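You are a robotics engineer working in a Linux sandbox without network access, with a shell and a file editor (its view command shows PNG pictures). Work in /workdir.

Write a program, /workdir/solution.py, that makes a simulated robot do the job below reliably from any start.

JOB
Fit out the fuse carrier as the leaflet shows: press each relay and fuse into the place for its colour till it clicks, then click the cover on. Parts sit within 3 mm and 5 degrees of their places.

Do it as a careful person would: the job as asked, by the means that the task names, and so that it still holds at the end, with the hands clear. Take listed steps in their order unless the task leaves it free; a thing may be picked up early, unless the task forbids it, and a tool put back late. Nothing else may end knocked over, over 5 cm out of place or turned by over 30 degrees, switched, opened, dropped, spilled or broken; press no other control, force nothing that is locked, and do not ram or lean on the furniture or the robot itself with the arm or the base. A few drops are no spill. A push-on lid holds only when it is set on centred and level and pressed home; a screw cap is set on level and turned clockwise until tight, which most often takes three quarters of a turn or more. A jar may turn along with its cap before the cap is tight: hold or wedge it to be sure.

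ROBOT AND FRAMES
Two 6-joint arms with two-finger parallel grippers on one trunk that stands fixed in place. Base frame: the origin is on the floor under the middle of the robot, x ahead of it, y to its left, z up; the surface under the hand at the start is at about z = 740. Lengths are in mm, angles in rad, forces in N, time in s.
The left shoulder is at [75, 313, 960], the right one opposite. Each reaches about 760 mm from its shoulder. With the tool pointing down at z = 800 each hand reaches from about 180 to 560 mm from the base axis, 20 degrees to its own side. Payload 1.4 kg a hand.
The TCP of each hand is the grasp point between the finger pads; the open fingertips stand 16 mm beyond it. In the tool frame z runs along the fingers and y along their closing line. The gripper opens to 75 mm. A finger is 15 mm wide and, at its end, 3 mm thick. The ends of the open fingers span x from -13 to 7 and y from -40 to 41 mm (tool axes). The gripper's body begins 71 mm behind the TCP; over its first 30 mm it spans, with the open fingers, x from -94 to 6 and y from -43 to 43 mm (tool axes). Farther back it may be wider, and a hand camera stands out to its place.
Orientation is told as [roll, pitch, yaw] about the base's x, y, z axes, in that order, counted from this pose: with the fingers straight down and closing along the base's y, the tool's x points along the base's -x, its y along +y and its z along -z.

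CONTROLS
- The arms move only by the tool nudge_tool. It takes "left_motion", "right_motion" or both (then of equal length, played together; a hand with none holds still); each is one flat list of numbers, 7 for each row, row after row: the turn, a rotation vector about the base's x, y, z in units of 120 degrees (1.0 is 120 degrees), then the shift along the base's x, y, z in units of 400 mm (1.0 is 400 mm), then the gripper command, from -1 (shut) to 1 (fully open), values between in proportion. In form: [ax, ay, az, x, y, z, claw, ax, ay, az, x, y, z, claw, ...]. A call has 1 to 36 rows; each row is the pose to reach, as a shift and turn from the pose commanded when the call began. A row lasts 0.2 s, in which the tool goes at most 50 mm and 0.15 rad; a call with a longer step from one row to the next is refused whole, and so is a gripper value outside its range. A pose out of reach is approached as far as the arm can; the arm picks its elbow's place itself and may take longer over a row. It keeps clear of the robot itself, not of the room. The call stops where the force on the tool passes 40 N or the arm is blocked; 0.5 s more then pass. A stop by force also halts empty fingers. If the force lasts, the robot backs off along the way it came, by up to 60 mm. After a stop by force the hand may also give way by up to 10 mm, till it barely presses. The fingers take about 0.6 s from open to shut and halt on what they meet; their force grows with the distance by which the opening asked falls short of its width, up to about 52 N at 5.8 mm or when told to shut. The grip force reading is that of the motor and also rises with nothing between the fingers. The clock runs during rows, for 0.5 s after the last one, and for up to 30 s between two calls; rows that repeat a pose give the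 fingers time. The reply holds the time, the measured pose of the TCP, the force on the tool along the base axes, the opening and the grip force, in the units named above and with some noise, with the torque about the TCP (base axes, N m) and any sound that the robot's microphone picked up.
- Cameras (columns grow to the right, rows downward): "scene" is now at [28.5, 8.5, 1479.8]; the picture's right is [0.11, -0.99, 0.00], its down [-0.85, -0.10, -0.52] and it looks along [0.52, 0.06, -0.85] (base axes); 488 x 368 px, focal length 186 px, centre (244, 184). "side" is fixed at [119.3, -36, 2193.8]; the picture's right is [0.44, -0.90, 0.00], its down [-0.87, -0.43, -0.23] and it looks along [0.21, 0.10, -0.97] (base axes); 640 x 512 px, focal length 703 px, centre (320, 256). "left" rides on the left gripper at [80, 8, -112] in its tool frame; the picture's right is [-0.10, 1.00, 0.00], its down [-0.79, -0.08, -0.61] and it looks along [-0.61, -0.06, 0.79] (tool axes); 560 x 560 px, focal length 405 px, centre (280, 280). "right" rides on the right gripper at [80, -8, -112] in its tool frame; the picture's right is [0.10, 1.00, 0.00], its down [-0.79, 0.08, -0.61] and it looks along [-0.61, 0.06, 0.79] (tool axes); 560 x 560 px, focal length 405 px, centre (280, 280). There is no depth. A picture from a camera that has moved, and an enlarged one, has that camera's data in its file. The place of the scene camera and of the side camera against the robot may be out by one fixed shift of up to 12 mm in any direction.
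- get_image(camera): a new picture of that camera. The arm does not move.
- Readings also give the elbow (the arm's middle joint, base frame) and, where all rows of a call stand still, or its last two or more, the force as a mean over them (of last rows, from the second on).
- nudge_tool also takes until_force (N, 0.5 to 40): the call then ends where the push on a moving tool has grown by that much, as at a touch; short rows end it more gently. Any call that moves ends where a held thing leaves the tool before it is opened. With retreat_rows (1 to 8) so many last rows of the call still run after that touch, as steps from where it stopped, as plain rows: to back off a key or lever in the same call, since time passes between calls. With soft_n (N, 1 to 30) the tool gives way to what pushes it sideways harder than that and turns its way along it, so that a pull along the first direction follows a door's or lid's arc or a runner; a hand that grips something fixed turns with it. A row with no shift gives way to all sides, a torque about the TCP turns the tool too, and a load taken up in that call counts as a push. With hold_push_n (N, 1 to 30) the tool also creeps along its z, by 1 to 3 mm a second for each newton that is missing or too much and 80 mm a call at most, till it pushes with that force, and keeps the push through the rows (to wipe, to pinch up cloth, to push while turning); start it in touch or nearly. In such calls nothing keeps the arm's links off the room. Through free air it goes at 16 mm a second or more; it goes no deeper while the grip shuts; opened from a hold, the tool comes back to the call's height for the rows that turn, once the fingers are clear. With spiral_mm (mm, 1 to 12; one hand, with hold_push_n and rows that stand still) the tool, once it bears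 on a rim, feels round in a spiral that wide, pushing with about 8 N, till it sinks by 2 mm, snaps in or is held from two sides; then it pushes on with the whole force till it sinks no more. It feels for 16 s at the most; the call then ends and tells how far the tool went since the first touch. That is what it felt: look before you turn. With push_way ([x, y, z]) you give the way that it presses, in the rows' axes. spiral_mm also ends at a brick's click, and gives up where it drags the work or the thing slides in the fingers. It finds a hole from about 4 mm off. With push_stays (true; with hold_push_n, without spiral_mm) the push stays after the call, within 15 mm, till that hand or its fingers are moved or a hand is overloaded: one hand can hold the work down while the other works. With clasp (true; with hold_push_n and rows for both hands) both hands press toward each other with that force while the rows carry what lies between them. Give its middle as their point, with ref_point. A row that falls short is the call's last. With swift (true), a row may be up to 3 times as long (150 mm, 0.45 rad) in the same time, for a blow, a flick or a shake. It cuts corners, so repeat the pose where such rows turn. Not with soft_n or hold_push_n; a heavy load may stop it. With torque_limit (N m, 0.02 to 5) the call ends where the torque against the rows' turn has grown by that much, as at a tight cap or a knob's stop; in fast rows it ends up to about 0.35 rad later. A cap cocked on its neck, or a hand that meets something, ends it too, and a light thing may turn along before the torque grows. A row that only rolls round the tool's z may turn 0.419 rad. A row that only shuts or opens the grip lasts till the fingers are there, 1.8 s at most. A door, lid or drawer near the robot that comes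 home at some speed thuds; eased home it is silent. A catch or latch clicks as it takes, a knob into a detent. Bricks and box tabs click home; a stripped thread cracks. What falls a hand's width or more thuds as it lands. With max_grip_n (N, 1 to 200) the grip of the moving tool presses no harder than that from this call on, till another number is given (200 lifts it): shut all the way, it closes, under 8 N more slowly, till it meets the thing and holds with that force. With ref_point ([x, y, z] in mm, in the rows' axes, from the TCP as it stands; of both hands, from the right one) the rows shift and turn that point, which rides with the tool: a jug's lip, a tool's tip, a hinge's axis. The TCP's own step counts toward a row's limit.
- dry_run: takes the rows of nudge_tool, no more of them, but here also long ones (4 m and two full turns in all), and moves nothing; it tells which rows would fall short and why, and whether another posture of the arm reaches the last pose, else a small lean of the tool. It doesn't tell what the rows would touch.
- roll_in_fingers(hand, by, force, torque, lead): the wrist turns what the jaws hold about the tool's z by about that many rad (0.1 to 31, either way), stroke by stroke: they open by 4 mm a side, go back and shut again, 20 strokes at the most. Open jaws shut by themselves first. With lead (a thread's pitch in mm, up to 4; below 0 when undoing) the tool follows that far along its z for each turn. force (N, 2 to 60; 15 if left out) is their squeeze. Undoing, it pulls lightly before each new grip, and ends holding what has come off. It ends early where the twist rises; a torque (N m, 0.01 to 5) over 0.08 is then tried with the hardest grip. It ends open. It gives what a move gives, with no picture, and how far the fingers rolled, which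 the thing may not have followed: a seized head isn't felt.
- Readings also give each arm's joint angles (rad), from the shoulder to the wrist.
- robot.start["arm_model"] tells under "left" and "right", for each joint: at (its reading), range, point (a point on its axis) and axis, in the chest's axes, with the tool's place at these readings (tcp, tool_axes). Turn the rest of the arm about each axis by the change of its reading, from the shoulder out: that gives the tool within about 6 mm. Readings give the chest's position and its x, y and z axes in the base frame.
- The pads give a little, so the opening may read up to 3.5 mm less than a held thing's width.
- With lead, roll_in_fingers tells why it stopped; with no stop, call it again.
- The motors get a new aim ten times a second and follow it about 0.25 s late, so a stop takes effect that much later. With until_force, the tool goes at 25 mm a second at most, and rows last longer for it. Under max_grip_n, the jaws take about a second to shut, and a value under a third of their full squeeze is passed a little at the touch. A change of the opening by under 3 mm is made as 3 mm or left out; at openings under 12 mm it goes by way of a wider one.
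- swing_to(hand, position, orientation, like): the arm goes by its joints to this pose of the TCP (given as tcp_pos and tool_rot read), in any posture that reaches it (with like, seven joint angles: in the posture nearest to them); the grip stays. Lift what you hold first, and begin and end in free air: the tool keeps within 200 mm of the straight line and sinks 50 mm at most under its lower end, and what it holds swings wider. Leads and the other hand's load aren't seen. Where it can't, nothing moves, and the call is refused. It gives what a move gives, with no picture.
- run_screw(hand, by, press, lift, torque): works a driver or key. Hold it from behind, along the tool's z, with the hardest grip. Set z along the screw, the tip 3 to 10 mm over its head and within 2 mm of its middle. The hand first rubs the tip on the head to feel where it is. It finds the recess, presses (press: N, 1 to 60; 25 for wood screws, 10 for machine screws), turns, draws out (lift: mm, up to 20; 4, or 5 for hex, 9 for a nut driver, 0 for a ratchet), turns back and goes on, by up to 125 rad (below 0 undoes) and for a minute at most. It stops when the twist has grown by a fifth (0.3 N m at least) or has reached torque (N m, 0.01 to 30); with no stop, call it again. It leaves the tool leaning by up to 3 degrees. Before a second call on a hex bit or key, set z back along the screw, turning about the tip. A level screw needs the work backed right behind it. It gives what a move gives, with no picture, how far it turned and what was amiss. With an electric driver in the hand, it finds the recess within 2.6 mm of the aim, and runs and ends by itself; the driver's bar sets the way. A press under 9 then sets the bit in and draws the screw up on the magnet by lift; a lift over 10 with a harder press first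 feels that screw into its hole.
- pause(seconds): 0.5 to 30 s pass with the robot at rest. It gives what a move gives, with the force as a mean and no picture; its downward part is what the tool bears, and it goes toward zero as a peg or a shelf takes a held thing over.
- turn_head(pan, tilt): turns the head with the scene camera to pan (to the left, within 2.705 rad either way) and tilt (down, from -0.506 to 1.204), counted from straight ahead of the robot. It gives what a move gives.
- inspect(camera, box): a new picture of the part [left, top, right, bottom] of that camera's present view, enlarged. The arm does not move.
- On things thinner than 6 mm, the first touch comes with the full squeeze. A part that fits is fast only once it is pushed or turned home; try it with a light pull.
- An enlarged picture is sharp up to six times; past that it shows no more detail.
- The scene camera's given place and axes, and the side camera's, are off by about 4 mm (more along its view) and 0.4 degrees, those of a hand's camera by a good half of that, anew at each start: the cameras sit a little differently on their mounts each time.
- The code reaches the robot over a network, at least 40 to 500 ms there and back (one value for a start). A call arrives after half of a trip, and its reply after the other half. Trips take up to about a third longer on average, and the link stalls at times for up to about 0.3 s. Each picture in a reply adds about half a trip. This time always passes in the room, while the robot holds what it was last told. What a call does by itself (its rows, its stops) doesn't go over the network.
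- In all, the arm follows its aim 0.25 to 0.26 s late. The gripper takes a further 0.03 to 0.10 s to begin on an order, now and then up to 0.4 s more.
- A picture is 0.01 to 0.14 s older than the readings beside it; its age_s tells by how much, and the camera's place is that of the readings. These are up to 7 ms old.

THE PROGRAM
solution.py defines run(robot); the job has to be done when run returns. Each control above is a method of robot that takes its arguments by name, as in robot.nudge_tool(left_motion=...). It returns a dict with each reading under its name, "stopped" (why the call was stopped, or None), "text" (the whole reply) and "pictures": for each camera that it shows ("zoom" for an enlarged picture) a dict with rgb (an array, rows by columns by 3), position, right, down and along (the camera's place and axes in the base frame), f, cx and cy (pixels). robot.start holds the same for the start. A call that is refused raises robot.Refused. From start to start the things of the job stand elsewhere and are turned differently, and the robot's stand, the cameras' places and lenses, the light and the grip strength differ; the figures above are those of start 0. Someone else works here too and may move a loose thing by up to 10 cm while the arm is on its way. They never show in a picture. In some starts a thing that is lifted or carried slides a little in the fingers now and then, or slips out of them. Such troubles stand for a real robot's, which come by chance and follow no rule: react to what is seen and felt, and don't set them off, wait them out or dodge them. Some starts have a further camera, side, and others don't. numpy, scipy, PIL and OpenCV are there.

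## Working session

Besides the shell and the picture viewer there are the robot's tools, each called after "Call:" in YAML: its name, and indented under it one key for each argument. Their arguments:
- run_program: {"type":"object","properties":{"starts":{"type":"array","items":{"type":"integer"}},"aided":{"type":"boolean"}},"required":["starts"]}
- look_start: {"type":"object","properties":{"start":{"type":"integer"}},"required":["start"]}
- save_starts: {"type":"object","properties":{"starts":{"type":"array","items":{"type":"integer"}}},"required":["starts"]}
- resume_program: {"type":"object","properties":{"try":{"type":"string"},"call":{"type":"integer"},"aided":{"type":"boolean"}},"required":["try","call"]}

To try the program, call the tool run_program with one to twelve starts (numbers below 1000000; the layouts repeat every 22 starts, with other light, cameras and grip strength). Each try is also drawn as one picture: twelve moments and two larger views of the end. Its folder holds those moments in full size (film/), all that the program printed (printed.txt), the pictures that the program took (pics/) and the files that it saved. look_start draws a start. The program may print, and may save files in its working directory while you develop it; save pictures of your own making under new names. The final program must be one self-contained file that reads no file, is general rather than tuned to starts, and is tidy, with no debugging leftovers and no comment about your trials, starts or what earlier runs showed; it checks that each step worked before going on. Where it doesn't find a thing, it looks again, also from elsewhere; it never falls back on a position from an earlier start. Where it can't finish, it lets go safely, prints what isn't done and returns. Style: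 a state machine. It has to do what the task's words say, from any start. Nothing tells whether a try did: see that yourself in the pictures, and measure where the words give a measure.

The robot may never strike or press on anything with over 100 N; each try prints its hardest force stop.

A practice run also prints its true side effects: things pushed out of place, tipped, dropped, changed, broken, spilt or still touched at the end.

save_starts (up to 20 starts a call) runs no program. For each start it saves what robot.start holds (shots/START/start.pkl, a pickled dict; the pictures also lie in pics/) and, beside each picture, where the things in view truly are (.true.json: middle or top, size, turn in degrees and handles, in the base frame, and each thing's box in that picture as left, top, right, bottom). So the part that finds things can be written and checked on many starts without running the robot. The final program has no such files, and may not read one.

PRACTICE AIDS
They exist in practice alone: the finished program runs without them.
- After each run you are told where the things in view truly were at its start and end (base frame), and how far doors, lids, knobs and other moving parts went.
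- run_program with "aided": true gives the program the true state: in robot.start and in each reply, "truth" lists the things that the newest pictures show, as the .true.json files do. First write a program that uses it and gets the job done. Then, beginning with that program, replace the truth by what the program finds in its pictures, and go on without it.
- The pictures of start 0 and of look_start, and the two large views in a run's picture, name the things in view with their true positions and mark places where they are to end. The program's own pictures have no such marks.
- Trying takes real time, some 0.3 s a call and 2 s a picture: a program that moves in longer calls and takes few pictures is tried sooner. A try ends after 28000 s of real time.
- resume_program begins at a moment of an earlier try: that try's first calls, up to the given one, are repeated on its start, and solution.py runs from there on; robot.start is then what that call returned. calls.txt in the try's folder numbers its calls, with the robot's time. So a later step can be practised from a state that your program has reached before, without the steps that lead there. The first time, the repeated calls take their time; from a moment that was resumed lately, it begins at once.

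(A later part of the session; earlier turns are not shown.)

```bash
cd /workdir && wc -l src/*.py && cat src/l_job.py
```

```text
   176 src/a_geometry.py
    68 src/b_kinematics.py
   142 src/c_vision.py
   144 src/d_carrier.py
    71 src/e_shapes.py
   181 src/f_sight.py
    53 src/g_hand.py
   288 src/h_robot.py
    62 src/i_calibration.py
   270 src/j_scene.py
   397 src/k_planner.py
   614 src/l_job.py
  2466 total
# ------------------------------------------------------------------ the job

class State(Enum):
    FIND_CARRIER = auto()
    CALIBRATE = auto()
    READ_LEAFLET = auto()
    CHOOSE = auto()
    SEARCH = auto()
    APPROACH = auto()
    DRAG = auto()
    GRASP = auto()
    DECIDE = auto()
    HAND_OVER = auto()
    PUT_DOWN = auto()
    SET_IN = auto()
    PRESS = auto()
    CHECK = auto()
    PRESS_AGAIN = auto()
    REVIEW = auto()
    RECOVER = auto()
    FINISH = auto()
    END = auto()


PARKED = np.array([1.2, -0.3, 1.9, 1.3, 0.0, 0.0])   # the left arm's joints; the right arm mirrors them
HEAD_POSES = [(0.0, 1.0), (0.45, 0.95), (-0.45, 0.95), (0.0, 0.75)]
# Where a part is set down, in turn: along the camera's line of sight, in which its place is least sure, and across it.
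PROBES = vectors((0, 0, 1.6, -1.6, 3, -3, 0, 0), (0, 0, 0, 0, 0, 0, 1.5, -1.5))
PUSHES = (22.0, 32.0, 42.0)   # N
MOST_EFFORT, SETBACK_EFFORT = 200, 7   # the states that one socket may take, and how many a setback counts for


class Job:
    """The state machine. Each state is the method of the same name, which returns the next state."""

    def __init__(self, robot):
        self.rig = Rig(robot)
        self.scene = self.planner = None
        self.state = State.FIND_CARRIER
        self.head_turns = 0
        self.calibrated = False
        self.socket = None   # the place that is being filled
        self.thing = None    # the thing for it
        self.reach = None    # the hand's next planned pose on it
        self.seen = None     # the thing's pose as that hand's camera saw it
        self.effort = Counter()
        self.last_setback = None

    def run(self):
        while self.state is not State.END:
            trace("STATE", self.state.name, self.socket and self.socket.name)
            self.effort[self.socket] += 1
            try:
                self.state = getattr(self, self.state.name.lower())()
                if self.effort[self.socket] > MOST_EFFORT and self.state not in (State.PRESS, State.END):
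                    self.state = State.FINISH
            except (Setback, ValueError, cv2.error) as setback:   # the latter two come of a picture with nothing to fit
                trace("SETBACK", setback)
                self.last_setback = str(setback)
                self.effort[self.socket] += SETBACK_EFFORT
                self.state = State.RECOVER if self.effort[self.socket] < 1.25 * MOST_EFFORT else State.END
        self.report()

    def report(self):
        sockets = self.scene.sockets if self.scene else []
        if sockets and all(socket.home for socket in sockets):
            print("Done: all relays and fuses and the cover are home.")
        else:
            undone = ", ".join(socket.name for socket in sockets if not socket.home) or "all relays and fuses, cover"
            print(f"Not done: {undone}. Last trouble: {self.last_setback or 'no headway'}.")

    # Moving and looking

    @property
    def holder(self):
        return next((arm for arm in self.rig.arms if arm.part), None)

    def travel(self, arm, joints):
        if stopped := self.rig.follow(arm, self.planner.path(arm, joints) if self.planner else [joints]):
            raise Setback(stopped)
        self.rig.anchor(arm)

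    def glide(self, arm, tool, **options):
        if stopped := self.rig.glide(arm, tool, **options):
            raise Setback(stopped)

    def step_aside(self, arm, move):
        """Shift the tool if there is room for it there; tells whether that worked."""
        tool = shift(move) @ arm.tool
        joints = np.array([arm.joints, arm.joints_for(tool)])
        before, after = self.planner.room(arm, joints, arm.width, self.scene.obstacles())
        return joint_room(joints[1]) > -0.03 and after > min(before, 0) and not self.rig.glide(arm, tool)

    def park(self, *arms):
        for arm in arms:
            joints = PARKED * (np.sign(arm.base[1]), 1, 1, 1, 1, 1)
            if np.abs(arm.joints - joints).max() > 0.06:
                self.travel(arm, joints)

    def let_go(self, arm, gap=5.0):
        self.rig.set_opening(arm, min(arm.spread + 2 * gap, FULL_OPENING))
        arm.part = arm.hold = None

    def blockers(self, camera):
        """The robot's own bulk, as far as it may hide things from a camera."""
        margin = 4.0 if self.calibrated else 30.0
        solids = [TRUNK[0].grown(margin)]
        for arm in self.rig.arms:
            solids += [s.grown(1.0) for s in arm.solids()[:5]] if arm.name == camera else [s.grown(margin) for s in arm.solids()]
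        return solids

    def look_at(self, camera, shape, frame, border):
        return self.rig.look(camera, (place(frame, shape.corners)[:, None] + border * COMPASS).reshape(-1, 3))

    def turn_head(self):
        self.rig.turn_head(*HEAD_POSES[self.head_turns % len(HEAD_POSES)])
        self.head_turns += 1

    def survey(self):
        self.park(*self.rig.arms)
        self.scene.overview = self.rig.panorama(np.vstack([WORK_AREA, (950, 0, TABLE_HEIGHT + 270)]), zoom=4)
        self.scene.update(self.scene.overview, self.blockers("scene"))

    def align_head(self):
        """Correct the head camera's pose so that it sees the carrier where it is known to be."""
        carrier = self.scene.carrier
        view = self.rig.look("scene", place(carrier, corners((-170, 170), (-100, 100), 0)))
        seen = fit_carrier(view, match_carrier(view, carrier, 30), spread_of(20, 0.01), self.scene.seated())
        if seen is None:
            raise Setback("the head camera doesn't make out the carrier")
        self.rig.head_error = self.rig.head_error @ inverse(view.frame) @ carrier @ inverse(seen) @ view.frame

    def sight_carrier(self, arm):
        """The carrier's pose as this hand's camera sees it now, or None."""
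        view = self.rig.look(arm.name)
        blockers = self.blockers(arm.name) + self.scene.solids()[len(CARRIER_SOLIDS):]
        blockers += [piece.at(arm.tool @ arm.hold) for piece in arm.part.shape.opaque] if arm.part else []
        spread = spread_of(4, 0.01)
        seen = fit_carrier(view, self.scene.carrier, spread, blockers)
        if seen is None:
            seen = fit_carrier(view, match_carrier(view, self.scene.carrier, 12), spread, blockers)
        return seen

    def sight_seat(self, arm):
        """Measure the held part and its seat against each other; gives the seat's pose, or None."""
        self.check_hold(arm)
        carrier = self.sight_carrier(arm)
        if self.socket.shape is COVER:
            carrier = self.scene.carrier if carrier is None else carrier
            self.sight_cover(arm, carrier)
        return None if carrier is None else carrier @ self.reach.frame

    def sight_cover(self, arm, carrier):
        """Measure the held cover against the carrier with the head's camera, which alone sees the whole of it."""
        frame = arm.tool @ arm.hold
        view = self.look_at("scene", COVER, frame, 15)
        view.frame = carrier @ inverse(self.scene.carrier) @ view.frame
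        patch = Patch(view, place(frame, COVER.middle), COVER.radius + 15, "dark", self.blockers("scene"), 330)
        *move, roll, pitch = grid(*[(-3, 0, 3)] * 3, *[(-0.045, 0, 0.045)] * 2)
        rivals = frame @ shift(vectors(*move) + COVER.middle) @ turn(0, roll) @ turn(1, pitch) @ shift(-COVER.middle)
        fit = patch.choose(COVER, frame, rivals, spread_of((3, 3, 1), 0.02), 3.0, 8)
        trace("  head sees cover", fit.support, fit.shown, offset_between(frame, fit.frame) / [1, 1, 1, DEG, DEG, DEG], to_twist(inverse(carrier) @ fit.frame))
        if fit.support > 0.4:
            arm.hold = inverse(arm.tool) @ fit.frame

    def sight_socket(self, socket, arm=None):
        """The fit of the part in a socket, in a hand's camera or else the head's; None if the carrier isn't made out."""
        scene, shape, seat = self.scene, socket.shape, self.scene.carrier @ socket.seat
        camera, carrier = (arm.name, self.sight_carrier(arm)) if arm else ("scene", scene.carrier)
        if carrier is None:
            return None
        if not arm:
            self.park(*self.rig.arms)
        view = self.look_at(camera, shape, carrier @ socket.seat, 14)
        view.frame = scene.carrier @ inverse(carrier) @ view.frame
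        others = [] if shape is COVER else scene.solids(socket)[len(CARRIER_SOLIDS):]
        patch = Patch(view, place(seat, shape.middle), shape.radius + 14, socket.colour, self.blockers(camera) + others, 250)
        spread = spread_of((0.5, 0.5, 3), 0.04) if arm else spread_of((0.05, 0.05, 3), 0.03)
        fit = best_of(patch.refine(shape, raised(seat, height), spread, 2.0) for height in (0, 3, 6, 9))
        trace("  sits", socket.name, socket.clicked, fit.support, fit.fill, fit.shown, offset_between(seat, fit.frame) / [1, 1, 1, DEG, DEG, DEG])
        return fit

    def check_grip(self, arm):
        if not -5.0 < arm.width - arm.spread < 2.5:
            arm.part = arm.hold = None
            raise Setback(f"the fingers are {arm.width:.0f} mm apart, so they don't hold the part")

    def check_hold(self, arm):
        """See that the hand still holds its part, and measure how it sits in the fingers."""
        self.check_grip(arm)
        shape = arm.part.shape
        view = self.look_at(arm.name, shape, arm.tool @ arm.hold, 8)
        tool, blockers = arm.tool, self.blockers(arm.name)
        patch = Patch(view, place(tool @ arm.hold, shape.middle), shape.radius + 8, arm.part.colour, blockers, 220)

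        def best_fit(angles, depth, tilt):
            x, z, angle = grid((-3, 0, 3), 0 if shape is COVER else (-3, 0, 3, 6), np.radians(angles))
            rivals = tool @ shift(vectors(x, 0, z + 8)) @ turn(1, angle) @ shift(-8 * EZ) @ arm.hold
            spread = spread_of((3, 0.5, 0.02 if shape is COVER else depth), (0.008, tilt, 0.008), tool @ TOWARD_FINGERTIPS)
            return patch.choose(shape, tool @ arm.hold, rivals, spread, 2.0, 2 + len(angles))

        fit = best_fit([0], 0.5, 0.001)
        if fit.support < 0.7:   # a turn between the pads is hard to see, so it takes clear evidence
            turned = best_fit([-20, -10, 0, 10, 20], 3, 0.05)
            fit = turned if turned.support > 0.45 and turned.score > fit.score + 0.15 * abs(fit.score) + 3 else fit
        trace("  hold", arm.name, arm.width, fit.support, fit.fill, fit.shown, offset_between(arm.hold, inverse(tool) @ fit.frame) / [1, 1, 1, DEG, DEG, DEG])
        if fit.support < 0.3:
            raise Setback("the held part isn't made out")
        arm.hold = inverse(tool) @ fit.frame

    def close_on(self, arm, thing, frame):
        """Shut the fingers on a thing at this pose, which centres and squares it between them."""
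        hold = inverse(arm.tool) @ frame
        self.rig.set_opening(arm, 0.0)
        face = hold[:3, np.abs(hold[1, :3]).argmax()]
        middle = place(hold, thing.shape.middle)
        square = from_twist(np.r_[0, 0, 0, np.cross(face * np.sign(face[1]), EY)])
        arm.part, arm.hold = thing, shift(middle * (1, 0, 1)) @ square @ shift(-middle) @ hold
        self.check_grip(arm)

    def settle(self, arm, tool, tolerance, axis, tries=4):
        """Glide to a pose till the tool is within a tolerance of it, across an axis; gives a lead to go on with."""
        lead = np.zeros(3)
        for attempt in range(tries):
            self.glide(arm, shift(lead) @ tool)
            miss = place(arm.tool, FINGERTIP) - place(tool, FINGERTIP)
            trace("  settle", miss)
            if length(np.cross(miss, axis)) < tolerance and abs(miss @ axis) < 2.5 * tolerance:
                break
            lead -= 0.5 * np.clip(miss, -3, 3) * (attempt > 0)
        return 0.6 * lead

    def push_home(self, arm, tool, point):
        """Push straight down, harder each time, till the part clicks."""
        clicks = self.rig.clicks
        for force in PUSHES:
            stopped = self.rig.push(arm, tool, point, force)
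            trace("  push", force, self.rig.clicks - clicks, offset_between(tool, arm.tool) / [1, 1, 1, DEG, DEG, DEG], arm.force)
            if self.rig.clicks > clicks or stopped or (arm.tool - tool)[2, 3] > 7:
                break
        self.socket.clicked |= self.rig.clicks > clicks

    # The states

    def find_carrier(self):
        rig = self.rig
        self.park(*rig.arms)
        self.turn_head()
        rig.balance_on_table([rig.picture("scene")], TABLE_HEIGHT, [])
        for guess in carrier_guesses(rig.look("scene", corners((250, 800), (-480, 480), TABLE_HEIGHT)), TABLE_HEIGHT):
            view = rig.look("scene", place(guess, corners((-175, 175), (-105, 105), 0)))
            for half_turn in HALF_TURNS:
                seen = fit_carrier(view, match_carrier(view, guess @ half_turn, 40), spread_of(20, 0.02), rough=True)
                if seen is not None:
                    self.scene = Scene(shift((*seen[:2, 3], TABLE_HEIGHT + CARRIER_HEIGHT)) @ turn(2, heading(seen[:3, 0])))
                    self.planner = Planner(rig, self.scene)
                    self.align_head()
                    self.survey()
                    return State.CALIBRATE
        raise Setback("the carrier isn't in sight")

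    def calibrate(self):
        rig, scene = self.rig, self.scene
        calibration = Calibration(rig.arms, scene.carrier)
        for arm in rig.arms:
            rig.set_opening(arm, FULL_OPENING)
            views, postures, sightings = [], [], calibration.sightings[arm.name]

            def liking(joints, sights):
                if len(sightings) < 2:
                    return -3 * sights[:, 2] - abs(joints[:, 5] - (0.7, -0.7, 0.0)[len(views) % 3])
                return cdist(joints * (1, 1, 1, 1, 1.5, 0.7), np.array(postures) * (1, 1, 1, 1, 1.5, 0.7)).min(1) - 1.5 * sights[:, 2]

            while len(sightings) < 12:
                joints = self.planner.vantage(arm, calibration.carrier[:3, 3], (300, 380) if len(sightings) < 2 else (190, 300), liking)
                if joints is None or len(views) > 24:
                    raise Setback("too few views of the carrier")
                self.travel(arm, joints)
                view = rig.look(arm.name)
                views.append(view)
                postures.append(joints)
                rough = len(sightings) < 3
                guess = match_carrier(view, calibration.carrier, 60 if rough else 20)
                seen = fit_carrier(view, guess, spread_of(30, 0.2), rough=rough)
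                if seen is not None:
                    calibration.add(arm, view, seen)
            tips = find_fingertips([view.rgb for view in views], views[0], arm.drawn_mount, arm.width)
            if tips is not None:
< truncated lines 303-349 >
... if thing.shape in RACKS + [COVER]]
        spots += list(corners((220, 420, 620), (-550, -200, 200, 550), scene.table))
        for spot in spots:
            arm = min(self.rig.arms, key=lambda a: length(spot - a.base))
            self.park(self.rig.other(arm))
            joints = self.planner.vantage(arm, spot, (240, 380), lambda _, sights: -4 * sights[:, 2])
            if joints is not None:
                self.travel(arm, joints)
                scene.rediscover(self.rig.look(arm.name), socket.colour, self.blockers(arm.name))
                if things := scene.all_of(socket.shape, socket.colour):
                    self.thing = things[0]
                    return State.APPROACH
        raise Setback(f"no {socket.colour} {socket.shape.name} is to be seen")

    def approach(self):
        """Bring a hand up to the thing and look at it from there, till plan and sight agree."""
        thing, scene, planner = self.thing, self.scene, self.planner
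        steps = planner.steps_to_go(self.socket)
        for leeway in (7, 11, 15, 19):
            reach = planner.pick(thing, steps)[0]
            if reach is None or thing.setbacks >= 3:
                reach = planner.drag(thing, steps) or reach
            if reach is None:
                raise Setback("the thing is out of reach")
            self.reach = reach
            arm, tool = reach.arm, thing.frame @ reach.grip
            trace("  reach", arm.name, thing.colour, thing.middle, reach.opening, Grips(thing.shape, reach.grip[None]).angle / DEG)
            self.park(self.rig.other(arm))
            arm.opening = reach.opening
            self.travel(arm, arm.joints_for(short_of(tool, thing.shape)))
            view = self.look_at(arm.name, thing.shape, thing.frame, 22)
            fit = scene.examine(view, thing, self.blockers(arm.name))
            if fit is None:
                scene.things.remove(thing)
                scene.refuted.append(thing)
                scene.dismissed.clear()
                raise Setback("the thing isn't where it was")
            self.seen = min(fit.frame @ HALF_TURNS, key=lambda frame: length(offset_between(thing.frame, frame)[3:]))
            change = offset_between(tool, self.seen @ reach.grip)
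            trace("  seen", fit.support, fit.fill, fit.shown, change / [1, 1, 1, DEG, DEG, DEG], place(self.seen, thing.shape.corners)[:, 2].min() - scene.table)
            thing.frame = scene.settled(thing.shape, self.seen, view)
            near = length(change[:3]) < leeway and length(change[3:]) < (5 + leeway / 2) * DEG
            if near and joint_room(arm.joints_for(self.seen @ reach.grip)) > -0.06:
                return State.GRASP if reach.opening else State.DRAG
        raise Setback("the thing's pose stays unclear")

    def drag(self):
        arm, thing = self.reach.arm, self.thing
        start = self.seen @ self.reach.grip
        move = (self.reach.frame - thing.frame)[:3, 3] * (1, 1, 0)
        self.settle(arm, backed(start, 12), 1.5, start[:3, 2])
        self.glide(arm, raised(start, -1))
        self.glide(arm, raised(shift(move) @ start, -1), pace=5.0, force=self.reach.force)
        thing.frame = shift((arm.tool - start)[:3, 3] * (1, 1, 0)) @ thing.frame
        self.glide(arm, raised(backed(arm.tool, 15), 20))
        thing.setbacks = 0
        return State.CHOOSE

    def grasp(self):
        arm, thing = self.reach.arm, self.thing
        tool = self.seen @ self.reach.grip
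        lead = self.settle(arm, short_of(tool, thing.shape, 12 if thing.shape is FUSE else 20), 1.2, tool[:3, 2])
        for beyond in (0, 1, 1):
            self.glide(arm, backed(shift(lead) @ tool, -beyond))
            if (short := (tool - arm.tool)[:3, 3] @ tool[:3, 2]) < 1.2:
                break
        trace("  at grasp", offset_between(tool, arm.tool) / [1, 1, 1, DEG, DEG, DEG], arm.force, short)
        if short > (3.5 if thing.shape is FUSE else 6):
            raise Setback("the fingers don't get down round the thing")
        self.close_on(arm, thing, self.seen)
        self.scene.things.remove(thing)
        tool = arm.tool
        self.glide(arm, raised(backed(tool, 5), 30))
        if (arm.tool - tool)[2, 3] < 10:
            self.glide(arm, tool)
            self.let_go(arm)
            raise Setback("the thing doesn't come up")
        return State.DECIDE

    def decide(self):
        """With a thing in the hand: seat it, pass it to the other hand, or lay it down for a better grip."""
        arm, planner, socket = self.holder, self.planner, self.socket
        self.check_hold(arm)
        held, grips = Grips(socket.shape, inverse(arm.hold)[None]), GRIPS[socket.shape]
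        (cost,), (seat,) = planner.seatings(arm, held, socket)
        trace("  held", held.axis, held.angle / DEG, held.bite, place(held.tools[0], FINGERTIP), cost)
        if np.isfinite(cost):
            self.reach = Reach(arm, held.tools[0], 0.0, seat)
            return State.SET_IN
        if held.from_side[0] and socket.shape is not COVER:
            own, wanted = (planner.seatings(a, grips, socket)[0] for a in (arm, self.rig.other(arm)))
            if np.isinf(np.minimum(own, wanted)[grips.axis != held.axis[0]]).all():
                wanted = np.where(abs(grips.angle + 0.15) < 0.3, 1 - grips.bite, np.inf)   # to stand it on the table
            self.reach = planner.handover(arm, wanted)
            if self.reach:
                return State.HAND_OVER
        return State.PUT_DOWN

    def hand_over(self):
        giver, reach = self.holder, self.reach
        taker, part = reach.arm, giver.part
        self.park(taker)
        self.travel(giver, giver.joints_for(reach.frame @ inverse(giver.hold)))
        taker.opening = reach.opening
        self.travel(taker, taker.joints_for(backed(reach.frame @ reach.grip)))
        planned = giver.hold
        self.check_hold(giver)
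        slide = offset_between(planned, giver.hold)
        if length(slide[:3]) > 4 or length(slide[3:]) > 8 * DEG:
            raise Setback("the part has slid in the fingers")
        frame = giver.tool @ giver.hold
        for distance in (19, 0):
            view = self.look_at(taker.name, part.shape, frame, 12)
            patch = Patch(view, place(frame, part.shape.middle), part.shape.radius + 12, part.colour, self.blockers(taker.name))
            spread = spread_of(3, (0.003, 0.003, 0.015), view.frame)
            fit = best_of([patch.refine(part.shape, frame, spread, 4), patch.search(part.shape, [frame], spread, level=False)])
            trace("  taker sees", fit.support, fit.fill, fit.shown, offset_between(frame, fit.frame) / [1, 1, 1, DEG, DEG, DEG])
            if fit.support < 0.35 or length((fit.frame - frame)[:3, 3]) > 12:
                raise Setback("the taking hand doesn't make out the part")
            tool, seen_hold = fit.frame @ reach.grip, inverse(giver.tool) @ fit.frame
            self.settle(taker, backed(tool, distance), 1.2, tool[:3, 2], 3)
            frame = giver.tool @ seen_hold   # the giving arm yields if the hands touch
        self.close_on(taker, part, frame)
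        self.let_go(giver)
        for arm, way in ((giver, -giver.tool[:3, 2]), (giver, -frame[:3, 2]), (taker, frame[:3, 2]), (taker, giver.tool[:3, 2])):
            if self.step_aside(arm, 45 * way):
                break
        self.park(giver)
        return State.DECIDE

    def put_down(self):
        arm = self.holder
        thing = self.thing = arm.part
        frame = self.planner.put_down(arm, self.planner.steps_to_go(self.socket))
        self.park(self.rig.other(arm))
        self.travel(arm, arm.joints_for(raised(frame @ inverse(arm.hold), STANDOFF)))
        self.glide(arm, raised(frame @ inverse(arm.hold), 10))
        self.glide(arm, raised(frame @ inverse(arm.hold), -3), pace=3.0)
        trace("  laid", offset_between(frame, arm.tool @ arm.hold) / [1, 1, 1, DEG, DEG, DEG], frame[:3, 3])
        thing.frame, thing.setbacks = frame, 0
        self.let_go(arm, 6.0)
        self.scene.things.append(thing)
        self.glide(arm, backed(arm.tool))
        return State.APPROACH

    def set_in(self):
        """Bring the part over its place by sight and lower it till its blades or rim are in."""
        arm, socket = self.holder, self.socket
        entry, hover = socket.depth(socket.seat), 9 if socket.shape is COVER else 4
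        self.park(self.rig.other(arm))
        tool = self.scene.carrier @ self.reach.frame @ inverse(arm.hold)
        self.travel(arm, arm.joints_for(raised(tool, entry + 28 + 2 * hover)))
        bias = np.zeros(3)
        for _ in range(6):
            for height in (6, 40, 80):
                self.glide(arm, raised(tool, entry + hover + height))
                if (seat := self.sight_seat(arm)) is not None:
                    break
            else:
                raise Setback("the hand's camera doesn't make out the carrier")
            sight = turn(2, heading(seat[:3, 3] - (arm.tool @ arm.mount)[:3, 3]))
            self.seen = shift(place(sight, PROBES[socket.landings % len(PROBES)])) @ seat
            socket.landings += 1
            tool = self.seen @ inverse(arm.hold)
            lead = (self.settle(arm, raised(tool, entry + hover), 1.0, EZ, 3) - bias) * (1, 1, 0)
            clicks = self.rig.clicks
            self.glide(arm, raised(shift(lead) @ tool, entry - 2.5), pace=1.5)
            miss = (arm.tool @ arm.hold - self.seen)[:3, 3]
            trace("  landed", entry - miss[2], miss, arm.force)
            bias = np.clip(bias + 0.3 * miss, -1.2, 1.2)
            for force, least in ((6.0, -3.0), (10.0, 0.2 * entry)):
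                if length(miss[:2]) > 2.5 or entry - miss[2] < least:
                    break
                self.rig.push(arm, raised(tool, 0.4 * entry), self.seen[:3, 3], force)
                miss = (arm.tool @ arm.hold - self.seen)[:3, 3]
                trace("  borne", entry - miss[2], miss, arm.force)
                socket.clicked = self.rig.clicks > clicks
                if socket.clicked or miss[2] < 0.58 * entry:
                    return State.PRESS
        raise Setback("the part doesn't go in")

    def press(self):
        """Press the part home and let go; one that neither clicks nor stands in its place is lifted off again."""
        arm, socket = self.holder, self.socket
        self.push_home(arm, self.seen @ inverse(arm.hold), self.seen[:3, 3])
        if not socket.clicked and (seat := self.sight_seat(arm)) is not None:
            depth = socket.depth(socket.seat @ inverse(seat) @ arm.tool @ arm.hold)
            trace("  no click", depth)
            if depth < 2:
                raise Setback("the part has caught beside its place")
        self.let_go(arm, 4.0)
        socket.filled, socket.presses = True, 0
        self.glide(arm, backed(arm.tool))
        return State.CHECK

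    def check(self):
        """See how the part sits in its place: with the hand's camera and, if that leaves a doubt, with the head's."""
        socket, scene, fits = self.socket, self.scene, []
        for arm in [None] if socket.shape is COVER else [self.reach.arm, None]:
            fit = self.sight_socket(socket, arm)
            if fit and fit.fill > 0.4 and (fit.support > 0.35 or socket.clicked):
                fits.append(fit)
                socket.home = socket.holds(inverse(scene.carrier) @ fit.frame) and (socket.clicked or socket.presses > 1)
                if socket.home:
                    for each in self.rig.arms:
                        each.troubles.clear()
                    return State.REVIEW if sum(not s.home for s in scene.sockets) == 1 else State.CHOOSE
        if not fits:
            socket.filled = False
            raise Setback("the part isn't in its place")
        self.seen = max(fits, key=lambda fit: fit.support).frame
        if socket.presses < 3:
            return State.PRESS_AGAIN
        socket.filled = False
        self.thing = Thing(socket.shape, socket.colour, self.seen)
        scene.things.append(self.thing)
        return State.APPROACH

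    def review(self):
        """Before the cover goes on, see that all the parts are still home."""
        for socket in self.scene.sockets[:-1]:
            fit = self.sight_socket(socket)
            if not socket.holds(inverse(self.scene.carrier) @ fit.frame) and socket.presses < 2:
                self.socket, self.seen, socket.home = socket, fit.frame, False
                return State.PRESS_AGAIN if fit.fill > 0.4 else State.CHECK
        return State.CHOOSE

    def press_again(self):
        """Press a part that stands in its place, but not home, with the shut fingertips."""
        socket = self.socket
        socket.presses += 1
        thing = Thing(socket.shape, socket.colour, self.seen)
        self.reach = reach = self.planner.touch(thing, [self.seen], self.scene.obstacles(socket), thing.top_spots()[:1], PUSHES[0])
        if reach is None:
            raise Setback("the part's top is out of reach")
        arm, tool = reach.arm, self.seen @ reach.grip
        self.park(self.rig.other(arm))
        arm.opening = 0.0
        self.travel(arm, arm.joints_for(raised(tool, STANDOFF)))
        self.settle(arm, raised(tool, 9), 1.0, EZ)
        self.glide(arm, raised(tool, -2), pace=2.0)
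        self.push_home(arm, tool, thing.middle)
        self.glide(arm, raised(tool, 20))
        self.rig.set_opening(arm, 50.0)
        return State.CHECK

    def recover(self):
        """After a setback: get the hands clear, and go on from what is then found."""
        if self.thing:
            self.thing.setbacks += 1
        if not self.calibrated:
            return State.FIND_CARRIER
        for arm in self.rig.arms:
            if arm.part and (self.rig.other(arm).part or arm.width < arm.spread - 5):
                self.let_go(arm)
            arm.troubles.append(arm.joints)
            obstacles = self.scene.obstacles() + ([] if arm.part else self.rig.other(arm).solids())
            if self.planner.room(arm, arm.joints, arm.width, obstacles, load_skin(arm)) < (10 if arm.part else 25):
                back, inward = -arm.tool[:3, 2], unit((arm.base - arm.tool[:3, 3]) * (1, 1, 0))
                if not arm.part:
                    self.rig.set_opening(arm, min(max(arm.opening, arm.width + 8), FULL_OPENING))
                for way in (EZ if arm.part else back, unit(back + EZ), unit(back + inward)):
                    if self.step_aside(arm, STANDOFF * way):
                        break
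        if self.holder:
            return State.DECIDE if self.thing.setbacks % 3 else State.PUT_DOWN
        if self.socket and self.socket.filled and not self.socket.home:
            return State.CHECK
        return State.CHOOSE if self.scene.sockets else State.READ_LEAFLET

    def finish(self):
        """Lay down what is still held, and take the hands away."""
        if self.holder:
            self.put_down()
        self.park(*self.rig.arms)
        return State.END


def run(robot):
    Job(robot).run()
```

```bash
cd /workdir && sed -n 300,352p src/l_job.py; cat src/j_scene.py
```

```text
    def read_leaflet(self):
        scene = self.scene
        for leaflet in scene.all_of(LEAFLET):
            view = self.rig.look("scene", place(leaflet.frame @ PLAN_ON_LEAFLET, 1.5 * PLAN.corners))
            if colours := read_plan(view, leaflet.frame):
                scene.sockets = [Socket(f"K{k + 1}", RELAY, colours[k], shift(spot), 0) for k, spot in enumerate(RELAY_PLACES)]
                scene.sockets += [Socket(f"F{k + 1}", FUSE, colours[len(RELAY_PLACES) + k], shift(spot), 1 + k // 4)
                                  for k, spot in enumerate(FUSE_PLACES)]
                scene.sockets.append(Socket("cover", COVER, "dark", shift(COVER_SEAT * EZ), 3))
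                return State.CHOOSE
        self.turn_head()
        self.align_head()
        self.survey()
        raise Setback("the leaflet can't be read")

    def choose(self):
        """Take the next empty place in the leaflet's order, and the thing for it that is easiest to get."""
        scene = self.scene
        empty = [socket for socket in scene.sockets if not socket.home]
        if not empty:
            return State.FINISH
        self.survey()
        self.socket = socket = min(empty, key=lambda s: (s.step, self.effort[s] // 60))
        things = scene.all_of(socket.shape, socket.colour)
        if not things:
            return State.SEARCH
        steps = self.planner.steps_to_go(socket)
        self.thing = min(things, key=lambda t: min(self.planner.pick(t, steps)[1], 9) + t.setbacks - 4 * t.support)
        return State.APPROACH

    def search(self):
        """Look with the hands' cameras where the head can't see."""
        scene, socket = self.scene, self.socket
        spots = list(place(scene.carrier, [(-90, 85, -35), (90, 85, -35), (0, 0, 0), (-170, 0, -35), (170, 0, -35)]))
        spots += [thing.middle + 40 * EX for thing in scene.things if thing.shape in RACKS + [COVER]]
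        spots += list(corners((220, 420, 620), (-550, -200, 200, 550), scene.table))
        for spot in spots:
            arm = min(self.rig.arms, key=lambda a: length(spot - a.base))
            self.park(self.rig.other(arm))
            joints = self.planner.vantage(arm, spot, (240, 380), lambda _, sights: -4 * sights[:, 2])
            if joints is not None:
                self.travel(arm, joints)
                scene.rediscover(self.rig.look(arm.name), socket.colour, self.blockers(arm.name))
                if things := scene.all_of(socket.shape, socket.colour):
                    self.thing = things[0]
                    return State.APPROACH
        raise Setback(f"no {socket.colour} {socket.shape.name} is to be seen")

    def approach(self):
        """Bring a hand up to the thing and look at it from there, till plan and sight agree."""
        thing, scene, planner = self.thing, self.scene, self.planner
        steps = planner.steps_to_go(self.socket)
# ---------------------------------------------------------------- the scene

TABLE_HEIGHT = 740.0   # roughly; the carrier gives the exact height
COVER_SEAT = -8.0
CARRIER_SOLIDS = [Solid.around(np.vstack([corners((-124.7, 124.7), (-57.2, 57.2), 0),
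                                          corners((-130, 130), (-63, 63), (-9, -CARRIER_HEIGHT))])),
                  Solid.block(153.5, 70, -CARRIER_HEIGHT, 4 - CARRIER_HEIGHT)]
BOLTS = [Solid.block(6, 6, 4, 10).at(shift(spot)) for spot in corners((-143, 143), (-52, 52), -CARRIER_HEIGHT)]
TRUNK = [Solid.around(corners((-150, 150), (-400, 400), (860, 902))), Solid.around(corners((-90, 90), (-90, 90), (900, 1600)))]
NEAR_TRUNK = [solid.grown(22) for solid in TRUNK]
WORK_AREA = corners((150, 900), (-760, 760), TABLE_HEIGHT)


@dataclass(eq=False)
class Thing:
    shape: Shape
    colour: str
    frame: np.ndarray
    support: float = 1.0
    setbacks: int = 0

    @property
    def middle(self):
        return place(self.frame, self.shape.middle)

    def solids(self):
        return [LEAFLET_STAND.at(self.frame)] if self.shape is LEAFLET else self.shape.solids(self.frame)

    def top_spots(self):
        """Where a fingertip can bear on it from above, first over its middle."""
        column = self.middle + np.outer(np.arange(0, 25, 0.25), EZ)
        spots = column[self.solids()[0].distance(column) < 0.01][-1:]
        if self.shape is COVER:
            spots = np.vstack([spots, place(self.frame, corners((-100, 100), 0, COVER.low[2]))])
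        return spots


@dataclass(eq=False)
class Socket:
    """A place on the carrier, with the part that the leaflet asks for and its step there."""
    name: str
    shape: Shape
    colour: str
    seat: np.ndarray
    step: int
    filled: bool = False    # a part stands in it
    clicked: bool = False
    home: bool = False      # and that part has been seen to sit right
    landings: int = 0
    presses: int = 0

    def depth(self, frame):
        """How far all of the part's blades, or its whole rim, are in at a pose in the carrier's frame."""
        points = self.shape.corners
        return -place(frame, points[points[:, 2] < points[:, 2].min() + 0.1])[:, 2].max()

    def holds(self, frame):
        """Whether a pose in the carrier's frame is that of a part that is home."""
        miss = offset_between(self.seat, frame)
        return self.depth(frame) > self.depth(self.seat) - 2 and length(miss[:2]) < 2 and length(miss[3:]) < 4 * DEG


class Scene:
    """Where everything is, as last seen."""

    def __init__(self, carrier):
        self.carrier = carrier
        self.things = []     # all that lies loose
        self.sockets = []
        self.dismissed = []  # patches of colour that turned out to be no part
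        self.refuted = []    # things that a close look didn't bear out
        self.overview = None

    @property
    def table(self):
        return self.carrier[2, 3] - CARRIER_HEIGHT

    def all_of(self, shape, colour=None):
        return [thing for thing in self.things if thing.shape is shape and colour in (None, thing.colour)]

    def seated(self, colour=None):
        return [s.shape.body.at(self.carrier @ s.seat) for s in self.sockets if s.filled and colour in (None, s.colour)]

    def carrier_moved(self, carrier):
        """Calibration has found the carrier's true pose; all that was seen beside it goes along."""
        for thing in self.things:
            thing.frame = carrier @ inverse(self.carrier) @ thing.frame
        self.carrier = carrier

    def solids(self, but=None):
        """All that stands on the table, but for one thing or the part in one socket."""
        out = [solid.at(self.carrier) for solid in CARRIER_SOLIDS + BOLTS]
        for socket in self.sockets:
            if socket.filled and socket is not but:
                out += socket.shape.solids(self.carrier @ socket.seat)[:2]
        for thing in self.things:
            if thing is not but:
                out += thing.solids()
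        return out

    def obstacles(self, but=None):
        return self.solids(but) + NEAR_TRUNK + [Solid.block(3000, 3000, self.table - 300, self.table)]

    def tops(self):
        """The bodies on whose flat tops a part can come to lie."""
        return ([solid.at(self.carrier) for solid in CARRIER_SOLIDS]
                + [thing.solids()[-1] for thing in self.things if thing.shape in RACKS + [COVER]])

    def level_under(self, point):
        levels = [top.corners[:, 2].max() for top in self.tops()]
        return max([self.table] + [level for level, top in zip(levels, self.tops())
                                   if top.distance(np.r_[point[:2], level - 1]) < 0])

    def at_hand(self, point):
        """Whether a point lies in the work area, and near enough to the carrier to belong to this job."""
        inside = abs(point - WORK_AREA.mean(0)) < np.ptp(WORK_AREA, axis=0) / 2 + 60 * EX
        return inside[:2].all() and abs(place(inverse(self.carrier), point)[0]) < 620

    def bare(self, points, view=None):
        """Whether a view, or else the head's last one, shows bare table under each point."""
        view = view or self.overview
        pixels = view.pixels(points * (1, 1, 0) + EZ * self.table)
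        colours = sample(view.rgb, pixels[..., None, :] + corners((-2, 0, 2), (-2, 0, 2), 0)[:, :2]).mean(-2)
        return view.shows(pixels) & (likeness(colours.reshape(1, -1, 3), "table").reshape(points.shape[:-1]) > 0.5)

    def on_table(self, view, spot, blockers):
        """Whether a spot is mostly surrounded by table and by the things known to be on it."""
        ring = spot + place(turn(2, np.arange(16) * np.pi / 8), 48 * EX)
        ring = ring[view.shows(view.pixels(ring)) & ~hidden_by(blockers, ring, view.eye, 0)]
        return len(ring) > 4 and (self.bare(ring, view) | hidden_by(self.solids(), ring, view.eye, 5)).mean() > 0.55

    def settled(self, shape, frame, view):
        """A seen pose made level if it nearly is, and put onto what bears it; from afar, along the line of sight."""
        middle = place(frame, shape.middle)
        up = frame[:3, :3] @ np.round(frame[2, :3])
        if up[2] > np.cos(4 * DEG) * length(up):
            frame = shift(middle) @ from_twist(np.r_[0, 0, 0, np.cross(up, EZ)]) @ shift(-middle) @ frame
        levels = [self.table, self.level_under(middle) if shape in RESTS else self.table]
        rise = min((level - place(frame, shape.corners)[:, 2].min() for level in levels), key=abs)
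        way = view.eye - middle if view.camera == "scene" else EZ
        return shift(way * np.clip(rise, -5, 5) / way[2]) @ frame

    def without_seated(self, view, colour):
        """A view with the seated parts of a colour blanked out, so that they aren't taken for loose ones."""
        bodies = self.seated(colour)
        if colour not in HUES or not bodies:
            return view
        coloured = (likeness(blur(view.rgb, 1), colour) > 0.3) * view.outline([body.grown(12) for body in bodies])
        labels = cv2.connectedComponents(coloured)[1]
        blank = coloured * np.isin(labels, labels[view.outline(bodies) > 0])
        return replace(view, free=1 - cv2.dilate(blank, np.ones((5, 5))))

    def identify(self, view, pixel, shapes, colour, blockers, but=None):
        """Which of these shapes fits best at a pixel, and its fit."""
        best = None, Fit(np.eye(4), -np.inf, 0, 0, 0)
        others = self.solids(but)
        for shape in shapes:
            levels, leaning = {self.table}, False
            spot = view.on_level(pixel, self.table + shape.middle[2])
            if shape in RESTS:
                levels = {top.corners[:, 2].max() for top in self.tops()} | levels
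                levels = [z for z in levels if self.level_under(view.on_level(pixel, z + 8)) == z] or [self.table]
                spot = view.on_level(pixel, min(levels) + 8)
                leaning = clearance(others, spot - 4 * EZ) < shape.radius
            patch = Patch(view, spot, 1.3 * shape.radius + 16, colour, others + blockers)
            frames = [frame for level in levels for frame in lying_poses(shape, view, pixel, level, leaning)]
            fit = patch.search(shape, frames, self.looseness(shape))
            if shape not in RESTS:
                fit = patch.refine(shape, fit.frame, self.looseness(shape), 0.08 * shape.radius)
            if fit.score > best[1].score:
                best = shape, fit
        return best

    @staticmethod
    def looseness(shape):
        tilt = 0.06 if shape in RESTS else 0.003
        return spread_of((0.2 * shape.radius, 0.2 * shape.radius, 1.5), (tilt, tilt, 0.3))

    def refit(self, view, thing, blockers):
        """Look for a known thing near where it was."""
        shape = thing.shape
        patch = Patch(view, thing.middle, 1.3 * shape.radius + 16, thing.colour, self.solids(thing) + blockers)
        return patch.refine(shape, thing.frame, self.looseness(shape), 3 + 0.02 * shape.radius)

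    def update(self, view, blockers):
        """Follow the known things in a wide view, drop those that have gone, and find the others."""
        for thing in list(self.things):
            if view.shows(view.pixels(thing.middle)):
                fit = self.refit(view, thing, blockers)
                if fit.shown > 0.35 and (fit.support < 0.3 or fit.fill < 0.35):
                    trace("gone", thing.shape.name, thing.colour, thing.middle, fit.support, fit.fill, fit.shown)
                    self.things.remove(thing)
                    self.dismissed.clear()
                elif fit.shown > 0.7 and length(place(fit.frame, thing.shape.middle) - thing.middle) > 4:
                    thing.frame = self.settled(thing.shape, fit.frame, view)
        self.discover(view, blockers)

    def rediscover(self, view, colour, blockers):
        """Make out anew the loose parts of one colour in a hand's view, and any others that aren't known."""
        self.things = [thing for thing in self.things if thing.colour != colour or not view.shows(view.pixels(thing.middle))
                       or hidden_by(blockers + self.solids(thing), thing.middle, view.eye, 0)]
        self.dismissed.clear()
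        self.discover(view, blockers)

    def examine(self, view, thing, blockers):
        """The fit of a known thing in a close view, however it lies there now; None if it has gone."""
        view = self.without_seated(view, thing.colour)
        fit = self.refit(view, thing, blockers)
        shown = fit.shown
        if fit.support < 0.7 or shown < 0.7:
            _, other = self.identify(view, view.pixels(thing.middle), [thing.shape], thing.colour, blockers, thing)
            fit = other if other.score > fit.score + 3 and (other.fill > 0.5 or other.score > 20) else fit
        trace("  examined", fit.score, fit.support, fit.fill, fit.shown)
        if fit.support > 0.4 and fit.support + fit.fill > 0.75 and fit.shown > 0.2:
            return fit
        if shown < 0.35:
            raise Setback("the thing is hidden from here")
        return None

    def discover(self, view, blockers):
        """Find the things in a view that aren't known yet."""
        smooth = blur(view.rgb, 1)
        for shape, colour, least, most in ((LEAFLET, "paper", 2e4, 9e5), (RACKS[0], "wood", 3e3, 4e4),
                                           (RACKS[1], "wood", 2e3, 4e4), (COVER, "dark", 400, 3000)):
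            if not self.all_of(shape):
                for pixel in self.unexplained(view, smooth, colour, least, most, blockers)[:8]:
                    if self.adopt(view, pixel, [shape], colour, blockers):
                        break
        for colour in BRIGHT_COLOURS:
            rest = self.without_seated(view, colour)
            for pixel in self.unexplained(rest, smooth, colour, 60, 3500, blockers):
                self.adopt(rest, pixel, [FUSE, RELAY], colour, blockers)
        for pixel in self.unexplained(view, smooth, "dark", 150, 3500, blockers):
            self.adopt(view, pixel, [RELAY], "black", blockers)

    def unexplained(self, view, smooth, colour, least, most, blockers):
        """Pixels in the work area with a patch of a colour that no known thing accounts for."""
        if colour in BRIGHT_COLOURS:
            known = self.seated(colour) + [t.solids()[0] for t in self.things if t.colour == colour or t.shape is LEAFLET]
        else:
            known = self.solids()
        mask = (likeness(smooth, colour) > 0.5) & (view.outline([s.grown(2) for s in known] + blockers) == 0)
        mask &= view.free is None or view.free > 0
        side = max(2, round({"paper": 6, "dark": 5}.get(colour, 2) * view.scale(self.carrier[:3, 3])))
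        mask = cv2.morphologyEx(mask.astype(np.uint8), cv2.MORPH_OPEN, np.ones((min(side, 15),) * 2))
        if colour == "paper":
            mask = cv2.morphologyEx(mask, cv2.MORPH_CLOSE, np.ones((min(3 * side, 45),) * 2))
        level = self.table + (LEAFLET.middle[2] if colour == "paper" else 10)
        return [pixel for pixel in blobs(view, mask, least, most, EZ * level) if self.at_hand(view.on_level(pixel, level))]

    def adopt(self, view, pixel, shapes, colour, blockers):
        """Take what lies at a pixel into the scene if it has one of these shapes."""
        ray = view.on_level(pixel, self.table)
        if any(kind == (shapes, colour) and length(ray - spot) < 5 for kind, spot in self.dismissed):
            return False
        if shapes[0] in RESTS and not self.on_table(view, view.on_level(pixel, self.table + 8), blockers):
            return False
        shape, fit = self.identify(view, pixel, shapes, colour, blockers)
        thing = Thing(shape, colour, self.settled(shape, fit.frame, view), fit.support)
        ruled_out = [t.solids()[0] for t in self.refuted if view.camera == "scene" and (t.shape, t.colour) == (shape, colour)]
        mistaken = next((t for t in self.things if t.colour == colour and t.shape in RESTS and view.camera != "scene"
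                         and length(t.middle - thing.middle) < 30), None)
        good = (fit.support > 0.48 and fit.fill > (0.2 if fit.score > 150 else 0.5) and fit.shown > 0.2
                and fit.score > 30 * fit.shown and clearance(self.solids(mistaken) + ruled_out, thing.middle) > -2.5)
        trace("  found" if good else "  no", shape.name, colour, thing.middle, fit.score, fit.support, fit.fill, fit.shown)
        if good:
            self.things = [t for t in self.things if t is not mistaken] + [thing]
        else:
            self.dismissed.append(((shapes, colour), ray))
        return good
```

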